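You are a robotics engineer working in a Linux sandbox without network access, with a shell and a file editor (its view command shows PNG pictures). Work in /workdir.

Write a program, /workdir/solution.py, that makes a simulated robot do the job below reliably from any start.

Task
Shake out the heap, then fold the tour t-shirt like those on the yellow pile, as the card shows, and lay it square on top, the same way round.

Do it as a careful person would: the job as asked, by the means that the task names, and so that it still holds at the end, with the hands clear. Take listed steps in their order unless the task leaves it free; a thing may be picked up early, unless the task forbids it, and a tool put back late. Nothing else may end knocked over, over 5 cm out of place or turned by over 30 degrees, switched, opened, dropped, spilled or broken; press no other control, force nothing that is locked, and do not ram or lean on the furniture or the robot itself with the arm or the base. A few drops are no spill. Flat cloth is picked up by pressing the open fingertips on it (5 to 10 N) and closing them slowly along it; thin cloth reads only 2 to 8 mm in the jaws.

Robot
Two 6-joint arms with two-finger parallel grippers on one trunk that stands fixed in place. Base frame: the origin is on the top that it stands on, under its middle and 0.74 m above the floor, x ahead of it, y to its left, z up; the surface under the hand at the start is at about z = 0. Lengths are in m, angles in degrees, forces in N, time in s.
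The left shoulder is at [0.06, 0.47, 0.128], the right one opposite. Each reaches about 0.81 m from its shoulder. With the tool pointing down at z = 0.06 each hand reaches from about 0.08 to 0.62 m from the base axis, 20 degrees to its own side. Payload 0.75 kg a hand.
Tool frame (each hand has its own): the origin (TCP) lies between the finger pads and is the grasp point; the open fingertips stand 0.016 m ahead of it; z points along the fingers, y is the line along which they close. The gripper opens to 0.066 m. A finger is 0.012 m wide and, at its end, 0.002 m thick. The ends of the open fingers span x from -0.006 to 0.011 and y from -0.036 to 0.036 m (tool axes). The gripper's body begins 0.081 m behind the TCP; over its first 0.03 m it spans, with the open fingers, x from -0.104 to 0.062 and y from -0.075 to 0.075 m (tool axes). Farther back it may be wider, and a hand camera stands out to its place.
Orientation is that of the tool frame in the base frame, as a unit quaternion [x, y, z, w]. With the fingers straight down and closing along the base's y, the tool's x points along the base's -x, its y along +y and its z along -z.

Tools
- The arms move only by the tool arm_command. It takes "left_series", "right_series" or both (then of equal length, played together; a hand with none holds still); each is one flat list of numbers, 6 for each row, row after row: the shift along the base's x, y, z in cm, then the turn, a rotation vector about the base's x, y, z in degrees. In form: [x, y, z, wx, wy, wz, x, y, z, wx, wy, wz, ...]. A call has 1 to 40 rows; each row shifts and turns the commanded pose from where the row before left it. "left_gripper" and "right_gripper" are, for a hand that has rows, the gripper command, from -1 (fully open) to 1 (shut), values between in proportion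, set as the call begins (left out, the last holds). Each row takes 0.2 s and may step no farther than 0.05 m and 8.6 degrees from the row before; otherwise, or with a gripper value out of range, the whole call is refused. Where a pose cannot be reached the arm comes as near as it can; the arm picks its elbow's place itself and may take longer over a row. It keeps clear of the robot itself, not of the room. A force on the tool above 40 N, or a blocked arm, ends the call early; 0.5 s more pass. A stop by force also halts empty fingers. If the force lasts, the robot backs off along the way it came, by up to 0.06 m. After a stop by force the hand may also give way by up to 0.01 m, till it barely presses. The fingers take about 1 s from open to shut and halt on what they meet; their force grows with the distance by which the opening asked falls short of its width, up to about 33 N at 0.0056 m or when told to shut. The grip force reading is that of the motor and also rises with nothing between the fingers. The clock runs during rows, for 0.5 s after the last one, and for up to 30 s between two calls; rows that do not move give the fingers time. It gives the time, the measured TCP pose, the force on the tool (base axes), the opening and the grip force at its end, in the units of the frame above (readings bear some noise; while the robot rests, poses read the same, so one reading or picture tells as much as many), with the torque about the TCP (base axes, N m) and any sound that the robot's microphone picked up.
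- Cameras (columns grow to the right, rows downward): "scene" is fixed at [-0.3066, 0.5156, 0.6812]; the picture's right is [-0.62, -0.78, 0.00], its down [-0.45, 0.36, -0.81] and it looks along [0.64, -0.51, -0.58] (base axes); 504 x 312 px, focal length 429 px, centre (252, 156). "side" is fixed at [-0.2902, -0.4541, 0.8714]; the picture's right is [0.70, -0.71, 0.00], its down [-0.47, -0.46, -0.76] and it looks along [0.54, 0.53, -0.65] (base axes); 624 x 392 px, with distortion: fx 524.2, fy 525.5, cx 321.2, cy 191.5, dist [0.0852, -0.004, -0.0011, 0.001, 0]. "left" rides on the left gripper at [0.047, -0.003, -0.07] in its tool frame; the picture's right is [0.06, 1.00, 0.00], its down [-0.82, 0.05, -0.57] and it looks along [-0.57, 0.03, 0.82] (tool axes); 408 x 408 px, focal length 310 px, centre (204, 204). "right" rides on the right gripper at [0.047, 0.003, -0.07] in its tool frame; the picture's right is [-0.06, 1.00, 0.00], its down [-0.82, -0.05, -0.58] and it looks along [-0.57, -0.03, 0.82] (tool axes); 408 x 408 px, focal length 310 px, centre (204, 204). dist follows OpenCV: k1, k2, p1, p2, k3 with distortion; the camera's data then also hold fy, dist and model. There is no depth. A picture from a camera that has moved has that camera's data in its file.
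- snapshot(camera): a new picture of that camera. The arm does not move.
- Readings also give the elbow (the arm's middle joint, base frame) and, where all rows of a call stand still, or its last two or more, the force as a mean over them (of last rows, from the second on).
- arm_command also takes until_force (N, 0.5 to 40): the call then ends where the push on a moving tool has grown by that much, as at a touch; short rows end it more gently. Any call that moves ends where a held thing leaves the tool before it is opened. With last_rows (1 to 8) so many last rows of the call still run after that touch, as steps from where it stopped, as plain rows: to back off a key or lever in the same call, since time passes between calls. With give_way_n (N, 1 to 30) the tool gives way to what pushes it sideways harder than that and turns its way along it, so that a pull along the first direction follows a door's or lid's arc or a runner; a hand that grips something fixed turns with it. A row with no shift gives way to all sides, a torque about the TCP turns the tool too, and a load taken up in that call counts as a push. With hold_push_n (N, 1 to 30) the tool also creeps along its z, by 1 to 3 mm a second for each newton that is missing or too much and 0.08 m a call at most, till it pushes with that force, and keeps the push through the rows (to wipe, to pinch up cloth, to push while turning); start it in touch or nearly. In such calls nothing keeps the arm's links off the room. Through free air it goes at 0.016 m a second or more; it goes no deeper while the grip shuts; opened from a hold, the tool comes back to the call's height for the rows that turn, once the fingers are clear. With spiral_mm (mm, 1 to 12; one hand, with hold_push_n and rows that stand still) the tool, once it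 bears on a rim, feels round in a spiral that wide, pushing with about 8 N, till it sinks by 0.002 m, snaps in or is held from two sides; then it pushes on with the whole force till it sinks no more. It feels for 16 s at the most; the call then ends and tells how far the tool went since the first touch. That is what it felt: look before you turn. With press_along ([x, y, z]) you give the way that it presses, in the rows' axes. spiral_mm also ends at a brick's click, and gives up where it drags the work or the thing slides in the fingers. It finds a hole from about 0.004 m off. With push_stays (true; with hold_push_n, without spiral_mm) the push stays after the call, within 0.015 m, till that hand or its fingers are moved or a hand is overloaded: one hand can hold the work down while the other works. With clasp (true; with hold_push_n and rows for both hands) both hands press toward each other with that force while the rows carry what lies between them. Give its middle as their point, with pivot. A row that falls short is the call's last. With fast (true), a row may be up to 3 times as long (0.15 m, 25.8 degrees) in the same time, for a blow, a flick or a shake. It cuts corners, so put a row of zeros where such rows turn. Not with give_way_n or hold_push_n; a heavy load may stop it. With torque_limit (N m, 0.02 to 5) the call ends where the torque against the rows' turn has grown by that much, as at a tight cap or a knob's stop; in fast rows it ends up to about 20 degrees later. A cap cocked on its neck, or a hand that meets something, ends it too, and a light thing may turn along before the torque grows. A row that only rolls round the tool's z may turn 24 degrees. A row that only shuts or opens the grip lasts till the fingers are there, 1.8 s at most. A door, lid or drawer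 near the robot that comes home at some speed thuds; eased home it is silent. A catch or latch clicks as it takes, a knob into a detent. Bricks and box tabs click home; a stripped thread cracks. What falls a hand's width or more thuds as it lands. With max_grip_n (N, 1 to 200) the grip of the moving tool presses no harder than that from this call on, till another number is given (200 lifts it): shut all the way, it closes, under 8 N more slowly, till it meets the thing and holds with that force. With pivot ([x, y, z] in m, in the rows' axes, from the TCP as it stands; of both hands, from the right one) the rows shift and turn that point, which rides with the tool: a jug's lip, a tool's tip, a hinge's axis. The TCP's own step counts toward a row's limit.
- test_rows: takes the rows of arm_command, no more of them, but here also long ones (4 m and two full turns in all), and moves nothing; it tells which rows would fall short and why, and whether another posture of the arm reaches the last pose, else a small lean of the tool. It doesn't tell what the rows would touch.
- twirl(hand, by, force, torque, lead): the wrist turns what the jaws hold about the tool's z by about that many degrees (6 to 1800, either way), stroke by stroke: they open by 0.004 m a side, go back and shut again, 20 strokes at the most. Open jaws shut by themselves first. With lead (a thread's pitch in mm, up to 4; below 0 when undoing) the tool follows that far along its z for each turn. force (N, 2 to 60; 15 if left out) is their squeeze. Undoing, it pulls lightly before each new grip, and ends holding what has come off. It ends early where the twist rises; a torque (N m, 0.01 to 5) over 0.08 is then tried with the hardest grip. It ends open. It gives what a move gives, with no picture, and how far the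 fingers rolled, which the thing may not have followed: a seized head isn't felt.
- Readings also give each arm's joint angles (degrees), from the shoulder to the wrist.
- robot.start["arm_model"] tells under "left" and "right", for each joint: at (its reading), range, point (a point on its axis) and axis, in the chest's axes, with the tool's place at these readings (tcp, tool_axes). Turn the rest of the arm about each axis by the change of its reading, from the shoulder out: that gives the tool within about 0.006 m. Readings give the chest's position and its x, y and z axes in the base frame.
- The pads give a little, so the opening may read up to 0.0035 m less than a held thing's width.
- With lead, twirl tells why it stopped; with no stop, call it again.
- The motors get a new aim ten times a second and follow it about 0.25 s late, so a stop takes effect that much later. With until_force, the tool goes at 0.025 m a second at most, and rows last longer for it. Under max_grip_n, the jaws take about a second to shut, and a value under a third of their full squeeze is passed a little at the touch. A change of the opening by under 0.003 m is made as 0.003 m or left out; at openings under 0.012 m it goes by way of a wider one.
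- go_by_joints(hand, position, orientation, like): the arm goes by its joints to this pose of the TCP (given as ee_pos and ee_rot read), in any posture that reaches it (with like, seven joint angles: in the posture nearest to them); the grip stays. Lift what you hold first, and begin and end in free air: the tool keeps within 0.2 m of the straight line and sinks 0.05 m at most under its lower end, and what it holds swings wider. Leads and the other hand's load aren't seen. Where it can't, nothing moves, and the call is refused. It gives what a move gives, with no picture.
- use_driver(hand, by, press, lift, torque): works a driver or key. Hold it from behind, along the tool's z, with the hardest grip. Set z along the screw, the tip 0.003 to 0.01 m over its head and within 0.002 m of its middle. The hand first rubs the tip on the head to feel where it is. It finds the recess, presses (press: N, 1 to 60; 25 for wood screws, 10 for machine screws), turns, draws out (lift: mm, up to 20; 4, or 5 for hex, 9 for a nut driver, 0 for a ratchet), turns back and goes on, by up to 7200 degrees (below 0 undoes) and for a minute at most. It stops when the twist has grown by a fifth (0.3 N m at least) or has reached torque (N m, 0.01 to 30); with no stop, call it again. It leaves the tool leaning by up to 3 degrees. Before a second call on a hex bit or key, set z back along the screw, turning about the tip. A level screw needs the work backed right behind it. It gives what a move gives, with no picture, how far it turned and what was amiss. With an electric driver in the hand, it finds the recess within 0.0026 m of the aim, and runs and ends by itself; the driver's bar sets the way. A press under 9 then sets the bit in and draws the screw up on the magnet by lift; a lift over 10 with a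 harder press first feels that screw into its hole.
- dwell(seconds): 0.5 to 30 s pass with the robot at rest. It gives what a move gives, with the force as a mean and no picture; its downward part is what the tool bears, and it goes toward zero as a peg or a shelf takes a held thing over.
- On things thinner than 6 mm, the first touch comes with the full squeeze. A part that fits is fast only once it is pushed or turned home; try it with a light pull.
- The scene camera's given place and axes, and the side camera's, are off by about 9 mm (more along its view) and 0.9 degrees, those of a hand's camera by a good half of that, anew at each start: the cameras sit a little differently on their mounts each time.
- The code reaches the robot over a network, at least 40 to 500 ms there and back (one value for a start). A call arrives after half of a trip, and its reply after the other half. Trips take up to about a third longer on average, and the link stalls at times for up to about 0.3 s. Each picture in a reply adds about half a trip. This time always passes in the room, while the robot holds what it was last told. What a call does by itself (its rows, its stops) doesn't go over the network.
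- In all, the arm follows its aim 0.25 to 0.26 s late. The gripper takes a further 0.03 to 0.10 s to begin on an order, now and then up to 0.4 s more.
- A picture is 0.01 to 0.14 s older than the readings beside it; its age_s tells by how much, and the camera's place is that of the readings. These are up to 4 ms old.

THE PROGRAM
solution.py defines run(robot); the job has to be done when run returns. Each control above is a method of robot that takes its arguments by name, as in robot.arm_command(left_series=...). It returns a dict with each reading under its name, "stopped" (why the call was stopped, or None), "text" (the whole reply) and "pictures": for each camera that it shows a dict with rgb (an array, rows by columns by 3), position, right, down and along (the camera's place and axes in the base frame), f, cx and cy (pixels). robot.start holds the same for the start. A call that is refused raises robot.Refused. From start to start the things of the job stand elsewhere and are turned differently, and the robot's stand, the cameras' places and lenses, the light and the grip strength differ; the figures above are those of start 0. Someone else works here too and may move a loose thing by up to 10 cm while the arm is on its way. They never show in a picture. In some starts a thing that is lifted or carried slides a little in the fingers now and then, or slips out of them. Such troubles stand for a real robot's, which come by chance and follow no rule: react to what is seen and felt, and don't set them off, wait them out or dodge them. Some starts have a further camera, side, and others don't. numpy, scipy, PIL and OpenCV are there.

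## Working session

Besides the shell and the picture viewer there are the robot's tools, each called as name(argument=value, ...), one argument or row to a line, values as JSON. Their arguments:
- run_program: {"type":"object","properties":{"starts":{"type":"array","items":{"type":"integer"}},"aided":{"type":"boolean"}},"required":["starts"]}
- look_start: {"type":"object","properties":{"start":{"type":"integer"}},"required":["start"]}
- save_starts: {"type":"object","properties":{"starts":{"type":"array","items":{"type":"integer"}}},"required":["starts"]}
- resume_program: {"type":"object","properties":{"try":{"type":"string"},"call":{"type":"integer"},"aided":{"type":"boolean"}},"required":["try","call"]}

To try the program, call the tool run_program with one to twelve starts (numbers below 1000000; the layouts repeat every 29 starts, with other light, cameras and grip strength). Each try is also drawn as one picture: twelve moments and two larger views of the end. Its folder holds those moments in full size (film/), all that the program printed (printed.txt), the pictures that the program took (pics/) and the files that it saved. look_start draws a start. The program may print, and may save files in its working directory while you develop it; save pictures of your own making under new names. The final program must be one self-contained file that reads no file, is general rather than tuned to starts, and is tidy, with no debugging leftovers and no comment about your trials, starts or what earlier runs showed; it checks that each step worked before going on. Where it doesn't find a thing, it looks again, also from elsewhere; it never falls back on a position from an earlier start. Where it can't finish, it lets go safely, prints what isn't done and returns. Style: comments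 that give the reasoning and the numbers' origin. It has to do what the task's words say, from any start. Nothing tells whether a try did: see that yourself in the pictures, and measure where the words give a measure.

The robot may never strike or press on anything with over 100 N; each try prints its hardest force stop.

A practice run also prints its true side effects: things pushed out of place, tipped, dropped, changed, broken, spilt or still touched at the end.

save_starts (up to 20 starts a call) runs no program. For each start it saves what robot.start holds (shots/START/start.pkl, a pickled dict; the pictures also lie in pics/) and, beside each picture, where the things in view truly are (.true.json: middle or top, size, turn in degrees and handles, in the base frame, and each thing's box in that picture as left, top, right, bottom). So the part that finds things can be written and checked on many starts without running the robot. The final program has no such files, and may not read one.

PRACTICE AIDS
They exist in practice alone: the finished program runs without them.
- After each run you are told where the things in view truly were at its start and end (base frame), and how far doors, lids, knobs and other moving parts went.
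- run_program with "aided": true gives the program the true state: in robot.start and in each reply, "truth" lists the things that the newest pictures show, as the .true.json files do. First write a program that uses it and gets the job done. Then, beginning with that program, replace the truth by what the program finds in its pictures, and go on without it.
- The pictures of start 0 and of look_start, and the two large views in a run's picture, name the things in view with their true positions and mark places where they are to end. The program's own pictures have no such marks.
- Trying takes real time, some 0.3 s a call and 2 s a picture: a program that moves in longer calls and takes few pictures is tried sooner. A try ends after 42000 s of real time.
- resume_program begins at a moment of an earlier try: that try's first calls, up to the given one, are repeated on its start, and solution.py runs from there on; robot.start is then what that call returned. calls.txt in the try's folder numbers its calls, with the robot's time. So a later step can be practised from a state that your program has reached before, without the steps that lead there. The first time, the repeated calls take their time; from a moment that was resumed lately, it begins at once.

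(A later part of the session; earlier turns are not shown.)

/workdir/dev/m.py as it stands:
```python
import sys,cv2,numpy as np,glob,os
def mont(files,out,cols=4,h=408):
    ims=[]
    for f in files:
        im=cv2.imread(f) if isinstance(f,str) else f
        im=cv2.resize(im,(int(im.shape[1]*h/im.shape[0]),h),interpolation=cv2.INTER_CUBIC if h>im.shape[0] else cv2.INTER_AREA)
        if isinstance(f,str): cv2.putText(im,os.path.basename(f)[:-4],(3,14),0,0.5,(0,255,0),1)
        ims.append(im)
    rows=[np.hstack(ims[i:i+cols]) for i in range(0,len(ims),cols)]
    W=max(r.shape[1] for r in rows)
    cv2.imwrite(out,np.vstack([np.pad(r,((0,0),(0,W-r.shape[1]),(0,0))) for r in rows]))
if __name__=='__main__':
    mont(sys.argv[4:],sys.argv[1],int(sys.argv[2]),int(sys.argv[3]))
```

```bash
cd /workdir; cat > dev/tips.py <<'E'
import pickle,numpy as np,cv2,sys
sys.path.insert(0,'dev')
from scipy.spatial.transform import Rotation as Rot
np.set_printoptions(precision=4,suppress=True,linewidth=200)
def finger_outline(ims):
    red=np.median([i[...,0] for i in ims],0).astype('f4')
    big=cv2.resize(red,None,fx=4,fy=4,interpolation=cv2.INTER_CUBIC)
    thr=(np.median(red[100:180,140:270])+np.median(red[190:230,np.r_[20:60,350:390]]))/2
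    n,l=cv2.connectedComponents((big<thr).astype('u1')); out=[]
    for s,seed in ((1,40),(-1,368)):
        v,u=np.nonzero(l==l[210*4,seed*4]); u=(u+.5)/4-.5; v=(v+.5)/4-.5
        # support lines: toward the other finger, and up the picture
        out.append([s*np.sort(s*u)[-20:].mean(),np.sort(v)[:20].mean()])
    return np.array(out)
if __name__=='__main__':
    for h in ('left','right'):
        T=[];M=[]
        for S in (0,1,5,8,9,11,12,14,18,21,23,28):
            P=[l for l in pickle.load(open(f'runs/006_start{S}/log.pkl','rb')) if l[0]=='pic' and l[1]==h][:9]
            T.append(finger_outline([p[2]['rgb'] for p in P]).ravel())
            for p in P:
                R=Rot.from_quat(p[3][h+'_ee_rot']).as_matrix();c=p[2]
                M.append(np.r_[R.T@(c['position']-p[3][h+'_ee_pos']),R.T@c['right'],R.T@c['down'],R.T@c['along'],c['f']])
        print(np.round(T,1)); m=np.mean(M,0); print(m,np.std(M,0))
        for u,v in np.mean(T,0).reshape(2,2):
            d=(u-204)/m[12]*m[3:6]+(v-204)/m[12]*m[6:9]+m[9:12]; print(m[:3]+d*(0.016-m[2])/d[2])
    a=P[0][2]['rgb'][110:200,:,::-1]; cv2.imwrite('view/a.jpg',cv2.resize(a,None,fx=4,fy=4,interpolation=cv2.INTER_CUBIC))
E
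python3 dev/tips.py
```

```text
[[ 84.3 147.6 297.1 162. ]
 [113.  153.8 316.6 164.5]
 [102.7 114.1 322.5 127.4]
 [ 94.8 126.2 344.  144. ]
 [ 96.8 145.1 312.7 156.6]
 [104.2 139.  295.4 151.9]
 [ 90.4 133.1 285.2 143.3]
 [104.2 130.9 296.8 142.2]
 [ 99.2 157.3 302.8 170.2]
 [ 88.2 108.6 309.6 123.5]
 [ 99.6 145.8 313.7 159.2]
 [ 96.6 149.9 292.5 162.2]]
[  0.0473  -0.003   -0.0699   0.0611   0.9981   0.0003  -0.8166   0.0501  -0.575   -0.5739   0.0349   0.8182 310.5   ] [0.0009 0.0005 0.0005 0.0029 0.0002 0.0012 0.0015 0.0025 0.002  0.002  0.002  0.0014 0.    ]
[ 0.0089 -0.0319  0.016 ]
[0.0086 0.0307 0.016 ]
[[107.7 155.5 315.1 143.7]
 [103.1 134.1 315.2 119.8]
 [104.9 161.4 315.3 146.2]
 [ 70.2 141.1 289.  128.4]
 [112.6 150.6 333.8 136.7]
 [100.6 158.7 324.7 144.4]
 [100.4 133.1 308.9 118.9]
 [ 94.8 133.2 304.8 117.5]
 [100.4 162.6 302.3 151.9]
 [102.2 153.  322.6 138.1]
 [106.2 159.9 300.8 149.3]
 [110.  134.1 315.1 120.9]]
[  0.0474   0.0029  -0.0703  -0.06     0.9982  -0.0001  -0.8171  -0.0492  -0.5743  -0.5733  -0.0344   0.8186 310.5   ] [0.001  0.0007 0.0007 0.0037 0.0002 0.0019 0.0016 0.0029 0.0023 0.0023 0.003  0.0016 0.    ]
[ 0.0094 -0.0304  0.016 ]
[0.0099 0.0325 0.016 ]
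```

View /workdir/view/a.jpg

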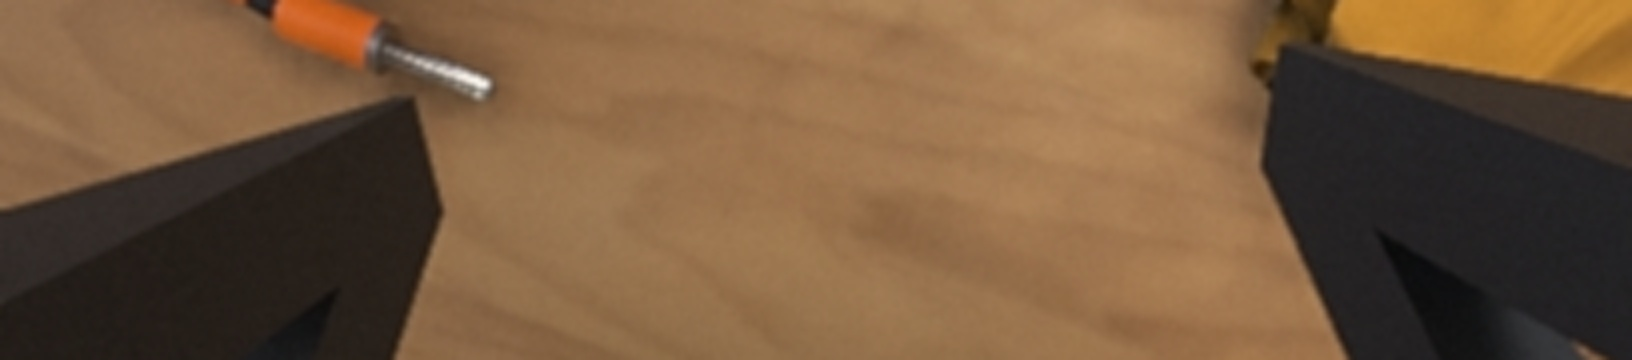

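```bash
cd /workdir; mkdir -p src; cat > src/10_kin.py <<'E'
import cv2
import numpy as np
from scipy.optimize import least_squares, minimize
from scipy.spatial import cKDTree
from scipy.spatial.transform import Rotation

HANDS = ("left", "right")
OTHER = {"left": "right", "right": "left"}
UP = np.array([0.0, 0.0, 1.0])


class Trouble(Exception):
    """A step did not have the effect that it should have had."""


# ---------------------------------------------------------------- geometry

def rx(deg):
    c, s = np.cos(np.radians(deg)), np.sin(np.radians(deg))
    return np.array([[1, 0, 0], [0, c, -s], [0, s, c]])


def ry(deg):
    c, s = np.cos(np.radians(deg)), np.sin(np.radians(deg))
    return np.array([[c, 0, s], [0, 1, 0], [-s, 0, c]])


def rz(deg):
    c, s = np.cos(np.radians(deg)), np.sin(np.radians(deg))
    return np.array([[c, -s, 0], [s, c, 0], [0, 0, 1]])


def turn(vector):
    """Rotation matrix of a rotation vector in degrees."""
    return cv2.Rodrigues(np.radians(np.asarray(vector, float)))[0]


def turn_vector(matrix):
    return Rotation.from_matrix(matrix).as_rotvec(degrees=True)


def unit(v):
    v = np.asarray(v, float)
    return v / np.maximum(np.linalg.norm(v, axis=-1, keepdims=True), 1e-12)


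def length(v):
    return np.linalg.norm(v, axis=-1)


def heading(v):
    return np.degrees(np.arctan2(v[1], v[0]))


def toward(deg):
    return rz(deg)[:, 0]


def wrap(deg):
    return (deg + 180) % 360 - 180


def at(xy, z):
    return np.array([xy[0], xy[1], z], float)


# -------------------------------------------------------------- kinematics
# Link lengths, the upper arm's crank angle and the joint ranges are those of
# robot.start["arm_model"], less its third joint, which is locked.

SHOULDER = {"left": np.array([0.06, 0.47, 0.128]), "right": np.array([0.06, -0.47, 0.128])}
UPPER_ARM, FOREARM, HAND, CRANK = 0.3059, 0.300, 0.1997, 11.25
JOINT_LOW = np.array([-175.0, -104, 2, -175, -105, -175])
JOINT_HIGH = np.array([175.0, 70, 178, 175, 126, 175])
FLANGE = np.array([[0.0, 0, 1], [0, 1, 0], [-1, 0, 0]])
TIP = 0.016          # the fingertips stand this far ahead of the TCP
FULL_OPENING = 0.066


def links(hand, q):
    """Elbow, wrist, TCP and tool axes at the joint angles q (right-handed on both arms)."""
    fore = rz(q[0]) @ ry(q[1] + q[2] - 90)
    elbow = SHOULDER[hand] + rz(q[0]) @ ry(q[1] + CRANK)[:, 2] * UPPER_ARM
    wrist = elbow + fore[:, 0] * FOREARM
    axes = fore @ rx(q[3]) @ ry(q[4]) @ rx(q[5]) @ FLANGE
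    return elbow, wrist, wrist + axes[:, 2] * HAND, axes


def joints(hand, pos, axes):
    """Joint angles for a pose, elbow up and wrist bent forward; beyond reach, the arm is straight."""
    w = pos - axes[:, 2] * HAND - SHOULDER[hand]
    d = np.clip(length(w), 0.05, UPPER_ARM + FOREARM - 1e-6)
    raised = np.arccos((UPPER_ARM**2 + d * d - FOREARM**2) / (2 * UPPER_ARM * d))
    shoulder = np.degrees(np.arctan2(length(w[:2]), w[2]) - raised) - CRANK
    elbow = np.degrees(np.arccos((d * d - UPPER_ARM**2 - FOREARM**2) / (2 * UPPER_ARM * FOREARM))) + CRANK
    m = (rz(heading(w)) @ ry(shoulder + elbow - 90)).T @ axes @ FLANGE.T
    wrist = [np.arctan2(m[1, 0], -m[2, 0]), np.arccos(np.clip(m[0, 0], -1, 1)), np.arctan2(m[0, 1], m[0, 2])]
    return np.array([heading(w), shoulder, elbow, *np.degrees(wrist)])


def pointing(yaw, pitch, roll=0.0):
    """Tool axes with the fingers heading along yaw, pitch degrees below level; roll 0 closes level."""
    return rz(yaw) @ ry(pitch) @ rx(roll) @ FLANGE


def outward(hand, pos, pitch, roll=0.0):
    """The pose at pos whose fingers lie in the arm's own upright plane."""
    pos = np.asarray(pos, float)
    return pos, pointing(heading(pos - SHOULDER[hand]), pitch, roll)
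E
cat > src/20_cam.py <<'E'
# ----------------------------------------------------------------- cameras

# The hand cameras' nominal place and axes (right, down, along) in the tool frame.
MOUNT = {hand: (np.array([0.047, -0.003 * s, -0.070]), rz(-3.46 * s) @ ry(-35.07) @ rz(90))
         for hand, s in (("left", 1), ("right", -1))}

# Maps of the table top: rows run toward -x, columns toward -y, over all that the hands reach.
CELL = 0.002
MAP_CORNER = np.array([0.76, 0.70])
MAP_SHAPE = (440, 640)


def map_xy(cells):
    """Table coordinates of map cells given as (column, row)."""
    return MAP_CORNER - CELL * np.asarray(cells, float)[..., ::-1]


def map_cell(xy):
    return ((MAP_CORNER - np.asarray(xy, float)[..., :2]) / CELL)[..., ::-1]


class Picture:
    """A picture without lens distortion, with the pose of its camera as given and as corrected."""

    def __init__(self, name, data, opening=FULL_OPENING):
        self.name, self.opening = name, opening
        # Pixel centres lie at whole numbers here, so the given centre moves by half a pixel.
        self.lens = np.array([[data["f"], 0, data["cx"] - 0.5],
                              [0, data.get("fy", data["f"]), data["cy"] - 0.5], [0, 0, 1]])
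        self.rgb = np.ascontiguousarray(data["rgb"], dtype=np.uint8)
        if data.get("dist") is not None:
            self.rgb = cv2.undistort(self.rgb, self.lens, np.asarray(data["dist"], float))
        u, _, vt = np.linalg.svd(np.column_stack([data["right"], data["down"], data["along"]]))
        self.given = np.asarray(data["position"], float), u @ vt
        self.pos, self.axes = self.given

    def project(self, points):
        p = (np.asarray(points) - self.pos) @ self.axes @ self.lens.T
        return p[..., :2] / np.maximum(p[..., 2:], 1e-4)

    def rays(self, pixels):
        p = (np.asarray(pixels, float) - self.lens[:2, 2]) / np.diag(self.lens)[:2]
        return p @ self.axes[:, :2].T + self.axes[:, 2]

    def on_plane(self, pixels, point=(0, 0, 0), normal=UP):
        d = self.rays(pixels)
        return self.pos + d * ((point - self.pos) @ normal / (d @ normal))[..., None]

    def onto(self, image, origin, column_step, row_step, shape):
        """The image as it falls on a plane in the room; nothing from behind the camera."""
        h = self.lens @ self.axes.T @ np.column_stack([column_step, row_step, origin - self.pos])
        out = cv2.warpPerspective(image, h, shape[::-1], flags=cv2.INTER_LINEAR | cv2.WARP_INVERSE_MAP)
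        out[h[2, 0] * np.arange(shape[1]) + h[2, 1] * np.arange(shape[0])[:, None] + h[2, 2] < 0.02] = 0
        return out

    def on_map(self, image, z=0.0):
        return self.onto(image, at(MAP_CORNER, z), (0, -CELL, 0), (-CELL, 0, 0), MAP_SHAPE)


def blur(image, sigma):
    return cv2.GaussianBlur(np.asarray(image, np.float32), (0, 0), sigma)


def disc(radius):
    return cv2.getStructuringElement(cv2.MORPH_ELLIPSE, (2 * radius + 1, 2 * radius + 1))


def grow(mask, radius):
    return cv2.dilate(mask.astype(np.uint8), disc(radius)) > 0


def shrink(mask, radius):
    return cv2.erode(mask.astype(np.uint8), disc(radius)) > 0


def grain(picture):
    """The wood's grain as a map of even contrast, and where bare wood is seen."""
    top = picture.on_map(picture.rgb).astype(np.float32) + 1
    soft = blur(top, 1)
    saturation = 1 - soft[..., 2] / soft[..., 0]
    # Robot, card and floor are grey; of the rest, the wood is the least saturated large part.
    wood = (saturation > 0.25) & (soft[..., 0] > 50)
    if wood.any():
        wood &= abs(saturation - np.percentile(saturation[wood], 35)) < 0.1
    wood = shrink(wood, 3).astype(np.float32)
    shade = np.log(top[..., 1] + top[..., 2] + top[..., 0]) * wood
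    band = (blur(shade, 0.9) / (blur(wood, 0.9) + 1e-3) - blur(shade, 4) / (blur(wood, 4) + 1e-3)) * wood
    return band / np.sqrt(cv2.blur(band * band, (27, 27)) + 1e-5), wood


def grain_matches(first, second, search, most=40, half=24):
    """Table points in two grain maps that show the same patch of wood, search cells apart at most."""
    shared = cv2.blur(first[1] * second[1], (2 * half, 2 * half))
    edge = half + search
    spots = np.argwhere(shared[edge:-edge:half, edge:-edge:half] > 0.75) * half + edge
    found = []
    for r, c in spots[np.linspace(0, len(spots) - 1, min(most, len(spots))).astype(int)]:
        score = cv2.matchTemplate(second[0][r - edge:r + edge, c - edge:c + edge],
                                  first[0][r - half:r + half, c - half:c + half], cv2.TM_CCOEFF_NORMED)
        i, j = np.unravel_index(score.argmax(), score.shape)
        if score[i, j] > 0.5 and 0 < min(i, j) and max(i, j) < 2 * search:
            peak = [0.5 * (s[0] - s[2]) / (s[0] - 2 * s[1] + s[2] - 1e-9)
                    for s in (score[i, j - 1:j + 2], score[i - 1:i + 2, j])]
            found.append([at(map_xy((c, r)), 0), at(map_xy(np.array([c + j, r + i]) - search + peak), 0)])
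    return np.array(found).reshape(-1, 2, 3)


def table_point_slopes(picture, pixels):
    """Table points under pixels, and their change with the camera's shift (m) and turn (degrees)."""
    points = picture.on_plane(pixels)
    arm = points - picture.pos
    moved = np.concatenate([np.broadcast_to(np.eye(3), (len(arm), 3, 3)),
                            np.radians(np.cross(np.eye(3), arm[:, None]))], axis=1)
    slopes = moved[..., :2] - moved[..., 2:] * (arm[:, None, :2] / arm[:, None, 2:])
    return points[:, :2], slopes.transpose(0, 2, 1)


def fingertip_pixels(pictures):
    """For each open finger, the innermost column and the topmost row of its dark outline."""
    red = np.median([p.rgb[..., 0] for p in pictures], axis=0).astype(np.float32)
    # Open fingers come in from both sides at mid height and leave the middle free.
    level = (np.median(red[100:180, 140:270]) + np.median(red[190:230, np.r_[15:45, 363:393]])) / 2
    parts = cv2.connectedComponents((cv2.resize(red, None, fx=4, fy=4) < level).astype(np.uint8))[1]
    found = []
    for sign, column in ((1, 30), (-1, 378)):
        v, u = (np.array(np.nonzero(parts == parts[4 * 205, 4 * column])) + 0.5) / 4 - 0.5
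        found += [sign * np.sort(sign * u)[-20:].mean(), np.sort(v)[:20].mean()]
    return np.array(found)


class Calibration:
    """What is off in the arms' readings and the cameras' mounts, found from the wood's grain.

    All cameras see the same table top, so all their maps of it have to agree. The
    unknowns of an arm are its joints' zeros and sag, a shift of the whole arm and its
    camera's mount; those of a fixed camera are its shift and turn. Their spreads (degrees
    and metres) follow the tolerances in the robot's description.
    """
    ARM_SPREAD = np.r_[0.4, 0.5, 0.7, 2.5, 1.5, 1.5, 0.4, 0.4, 0.8, 0.8, [0.003] * 3, [0.004] * 3, [0.4] * 3]
    FIXED_SPREAD = np.r_[[0.007] * 3, [0.7] * 3]
    PLAY = np.r_[[0.0006] * 3, [0.15] * 3]     # what is left over in any one hand picture

    def __init__(self, names):
        self.errors = {n: np.zeros(len(self.ARM_SPREAD) if n in HANDS else 6) for n in names}

    def true_tool(self, hand, pos, axes, e=None):
        """Where the tool truly is when it reads pos and axes."""
        e = self.errors[hand] if e is None else e
        q = joints(hand, pos, axes)
        elbow, wrist, tcp, _ = links(hand, q)
        out = toward(q[0])
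        fore = rz(q[0]) @ ry(q[1] + q[2] - 90) @ rx(q[3])
        weight = np.cross(axes[:, 2], -UP)       # the hand's weight turns the wrist about this
        load = np.array([(wrist - SHOULDER[hand]) @ out / 0.5, (wrist - elbow) @ out / FOREARM,
                         weight @ fore[:, 0], weight @ fore[:, 1]])
        _, _, true_pos, true_axes = links(hand, q + e[:6] + np.r_[0, e[6:10] * load, 0])
        return pos + true_pos - tcp + e[10:13], true_axes

    def reading_for(self, hand, pos, axes):
        """What the tool has to read in order to be truly at pos and axes."""
        read_pos, read_axes = pos, axes
        for _ in range(2):
            got_pos, got_axes = self.true_tool(hand, read_pos, read_axes)
            read_pos, read_axes = read_pos + pos - got_pos, axes @ got_axes.T @ read_axes
        return read_pos, read_axes

    def mount(self, hand, e=None):
        e = self.errors[hand] if e is None else e
        return MOUNT[hand][0] + e[13:16], turn(e[16:19]) @ MOUNT[hand][1]

    def camera(self, picture, e=None):
        e = self.errors[picture.name] if e is None else e
        pos, axes = picture.given
        if picture.name not in HANDS:
            return pos + e[:3], turn(e[3:]) @ axes
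        tool = axes @ MOUNT[picture.name][1].T
        pos, tool = self.true_tool(picture.name, pos - tool @ MOUNT[picture.name][0], tool, e)
        offset, axes = self.mount(picture.name, e)
        return pos + tool @ offset, tool @ axes

    def correct(self, picture):
        picture.pos, picture.axes = self.camera(picture)
        return picture

    def tip_pixels(self, picture, e):
        """What fingertip_pixels should give: the two corners of each finger's 12 mm wide end."""
        offset, axes = self.mount(picture.name, e)
        corners = np.array([[x, y * FULL_OPENING / 2, TIP] for y in (-1, 1) for x in (-0.004, 0.008)])
        p = (corners - offset) @ axes @ picture.lens.T
        return p[[0, 1, 2, 3], [0, 1, 0, 1]] / p[:, 2]

    def fit(self, pictures):
        """Adjust all unknowns to the pictures; returns the number of matches and their median miss."""
        tips = {h: fingertip_pixels([p for p in pictures if p.name == h]) for h in HANDS}
        play = np.zeros((len(pictures), 6))
        # 6 degrees seen from 0.4 m are 21 cells; once roughly fitted, a short search is safer.
        for search in (22, 6):
            maps = [grain(p) for p in pictures]
            pairs = []
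            for i, first in enumerate(pictures):
                for j, second in enumerate(pictures[:i]):
                    m = grain_matches(maps[i], maps[j], search)
                    if len(m) > 2:
                        pairs.append((i, first.project(m[:, 0]), j, second.project(m[:, 1])))
            if not pairs:
                return 0, np.inf
            for tolerance in np.geomspace(search * CELL / 2, 0.001, 5):
                misses = self.improve(pictures, pairs, tips, play, tolerance)
        return len(misses), float(np.median(misses))

    def improve(self, pictures, pairs, tips, play, tolerance):
        """One Gauss-Newton step, in which matches that miss by more than the tolerance count little."""
        names, n = list(self.errors), 6 * len(pictures)
        ends = n + np.cumsum([len(self.errors[k]) for k in names])
        part = {k: slice(end - len(self.errors[k]), end) for k, end in zip(names, ends)}
        spread = np.concatenate([self.PLAY * (1 if p.name in HANDS else 0.01) for p in pictures]
                                + [self.ARM_SPREAD if k in HANDS else self.FIXED_SPREAD for k in names])
        chain = np.eye(n, len(spread)) * spread    # camera poses by unknowns, in units of their spread
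        for i, p in enumerate(pictures):
            pos, axes = self.camera(p)
            moved = [self.camera(p, self.errors[p.name] + d) for d in np.diag(0.1 * spread[part[p.name]])]
            chain[6 * i:6 * i + 6, part[p.name]] = 10 * np.hstack(
                [[m[0] - pos for m in moved], turn_vector([m[1] @ axes.T for m in moved])]).T
        normal, pull, misses = np.zeros((n, n)), np.zeros(n), []
        for i, first, j, second in pairs:
            (a, da), (b, db) = table_point_slopes(pictures[i], first), table_point_slopes(pictures[j], second)
            misses += list(length(a - b))
            weight = 1 / np.hypot(tolerance, length(a - b))
            slopes = (np.concatenate([da, -db], axis=2) * weight[:, None, None]).reshape(-1, 12)
            index = np.r_[6 * i:6 * i + 6, 6 * j:6 * j + 6]
            normal[np.ix_(index, index)] += slopes.T @ slopes
            pull[index] += slopes.T @ ((a - b) * weight[:, None]).ravel()
        state = np.concatenate([play.ravel()] + [self.errors[k] for k in names]) / spread
        normal, pull = chain.T @ normal @ chain + np.eye(len(state)), chain.T @ pull + state
        for hand in HANDS:
            p, e = next(p for p in pictures if p.name == hand), self.errors[hand]
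            now = self.tip_pixels(p, e)
            slopes = 10 * np.array([self.tip_pixels(p, e + d) - now for d in np.diag(0.1 * self.ARM_SPREAD)]).T
            if abs(now - tips[hand]).max() < 60:    # farther off than any mount: not the fingers
                normal[part[hand], part[hand]] += slopes.T @ slopes / 4
                pull[part[hand]] += slopes.T @ (now - tips[hand]) / 4
        state = (state - np.linalg.solve(normal, pull)) * spread
        play[:] = state[:n].reshape(-1, 6)
        self.errors = {k: state[part[k]] for k in names}
        for p, rest in zip(pictures, play):
            pos, axes = self.camera(p)
            p.pos, p.axes = pos + rest[:3], turn(rest[3:]) @ axes
        return misses
E
cat > dev/lib.py <<'E'
import os
os.environ.setdefault('OPENBLAS_NUM_THREADS','1')
import glob,pickle,json,sys,time
for _f in sorted(glob.glob('/workdir/src/[1-8]*.py')): exec(compile(open(_f).read(),_f,'exec'))
np.set_printoptions(precision=3,suppress=True,linewidth=220)
sys.path.insert(0,'/workdir/dev')
from m import mont
E
cat > dev/ba1.py <<'E'
from lib import *
np.set_printoptions(precision=1)
if len(sys.argv)>1: exec(sys.argv[1])
E=[];D=[];PL=[]
for S in (0,1,5,8,9,11,12,14,18,21,23,28):
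    log=pickle.load(open(f'runs/006_start{S}/log.pkl','rb')); P=[l for l in log if l[0]=='pic']
    st=pickle.load(open(f'shots/{S}/start.pkl','rb'))
    pics=[Picture(p[1],p[2]) for p in P[:16]]+[Picture(k,v) for k,v in st['pictures'].items()]
    cal=Calibration(['left','right','scene','side']); t=time.process_time(); r=cal.fit(pics); t=time.process_time()-t
    pile=[t for t in json.load(open(f'shots/{S}/pics/000_scene.true.json'))['things'] if t['name'].startswith('folded')][0]
    # white label centre in pile frame
    p=pics[11]; top=p.on_map(p.rgb,0.040); c=map_cell(np.array(pile['centre'])).astype(int); w=top[c[1]-30:c[1]+30,c[0]-30:c[0]+30,2].astype('f4')
    w=np.clip(w-0.6*w.max(),0,None); yy,xx=np.mgrid[-30:30,-30:30]; xy=map_xy(c+np.array([(w*xx).sum(),(w*yy).sum()])/w.sum())
    d=rz(pile['yaw']).T@at(xy-pile['centre'][:2],0)
    M=[l for l in log if l[0]=='move'][12][2]; z=[]
    for h in HANDS:
        pos,ax=cal.true_tool(h,np.array(M[h+'_ee_pos']),Rotation.from_quat(M[h+'_ee_rot']).as_matrix())
        z.append([M[h+'_ee_pos'][2]-.016,min((pos+ax@[x,y,TIP])[2] for x in(-.004,.008) for y in (-.035,.035))])
        E.append(cal.errors[h]*np.r_[[1]*10,[1e3]*6,[1]*3])
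    for p in pics[:16]:
        a,b=cal.camera(p); PL.append(np.r_[(p.pos-a)*1e3,turn_vector(p.axes@b.T)])
    D.append(np.r_[d[:2],np.ravel(z)]*1e3); print(S,r[0],round(r[1]*1e3,2),'cpu %.1f'%t,D[-1])
np.set_printoptions(precision=2)
print(np.mean(D,0),np.std(D,0));print('play',np.std(PL,0))
E=np.array(E)
if len(sys.argv)==1: print(E[:8].round(1))
print(E.mean(0));print(E.std(0))
E
python3 dev/ba1.py
```

```text
0 3313 0.26 cpu 4.5 [41.7 27.  -0.1  0.   3.2  1.9]
1 2940 0.27 cpu 3.9 [ -7.3 -28.9  -0.2   0.3   2.8   0.8]
5 2975 0.25 cpu 3.9 [  2.4 -19.6   1.6   0.2   0.3  -0.9]
8 2579 0.28 cpu 3.6 [ -6.2 -34.2   0.1   0.1   1.4  -0.4]
9 2832 0.25 cpu 3.8 [ -3.  -28.2   1.   -0.2   1.3  -0.9]
11 2713 0.29 cpu 3.7 [ -9.1 -32.3   1.9   0.   -0.5  -0.6]
12 2784 0.26 cpu 3.7 [ -3.6 -31.2  -0.1   1.4   0.    0.5]
14 2616 0.27 cpu 3.6 [ -9.3 -33.    4.2   0.9   1.1   1.2]
18 2977 0.27 cpu 4.0 [ -7.6 -30.6   1.2   0.8   0.5   0.7]
21 2887 0.29 cpu 4.1 [ -3.6 -34.7   0.5   1.7   3.1   0.1]
23 3023 0.32 cpu 4.0 [-21.4  -0.1   1.1  -0.4   2.4   1. ]
28 2695 0.25 cpu 3.7 [ -1.2 -30.3   0.3   0.2  -0.4   0.4]
[ -2.36 -23.03   0.96   0.41   1.27   0.31] [14.42 17.63  1.18  0.61  1.28  0.85]
play [0.18 0.2  0.26 0.06 0.05 0.05]
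[[-0.4 -0.2  0.3  0.8 -1.1  0.4 -0.1  0.   0.1 -0.2 -0.5 -3.  -0.6  0.5  4.1  3.5  0.6  0.8 -0.1]
 [ 0.8  0.1  0.1 -2.7  0.7  0.9 -0.  -0.1  0.   0.3  0.5  1.9  0.4  1.6 -2.   2.5  0.  -0.3  0.1]
 [-0.2 -0.1 -0.2 -0.1 -1.6  0.9 -0.1  0.   0.1  0.   0.1  0.5 -1.8  4.2 -4.2  1.   0.  -0.1  0.1]
 [ 0.8 -0.   0.  -3.  -1.   2.  -0.  -0.   0.   0.  -1.6  2.4 -0.7 -5.7 -2.2 -0.8 -0.4  0.3  0.1]
 [-0.5  0.  -0.   2.1 -0.6  0.6  0.2 -0.1  0.1  0.  -0.9 -0.8 -0.  -7.7 -2.8  1.7 -0.1 -0.2  0.1]
 [ 0.3 -0.1  0.  -0.7 -0.9 -0.7 -0.   0.  -0.  -0.1  0.3  1.  -1.7  2.1 -2.1  2.4 -0.4  0.  -0. ]
 [-0.2 -0.1  0.1 -0.2 -0.4  0.5  0.  -0.   0.  -0.   0.6 -1.9 -0.3 -9.2 -4.3 14.1 -0.  -0.  -0.1]
 [ 0.4 -0.1  0.  -2.7  2.1  1.5  0.  -0.1 -0.   0.   1.1  2.9 -1.2 -5.1  7.3  3.3 -0.2  0.  -0. ]]
[-0.07 -0.06  0.04  0.02  0.15  0.44  0.   -0.05  0.04  0.03  0.16 -0.11 -0.36 -0.97 -0.3   0.96 -0.02  0.04  0.03]
[0.55 0.15 0.15 2.39 1.32 1.56 0.11 0.06 0.06 0.13 1.75 1.99 0.96 4.49 2.76 4.82 0.31 0.28 0.11]
```

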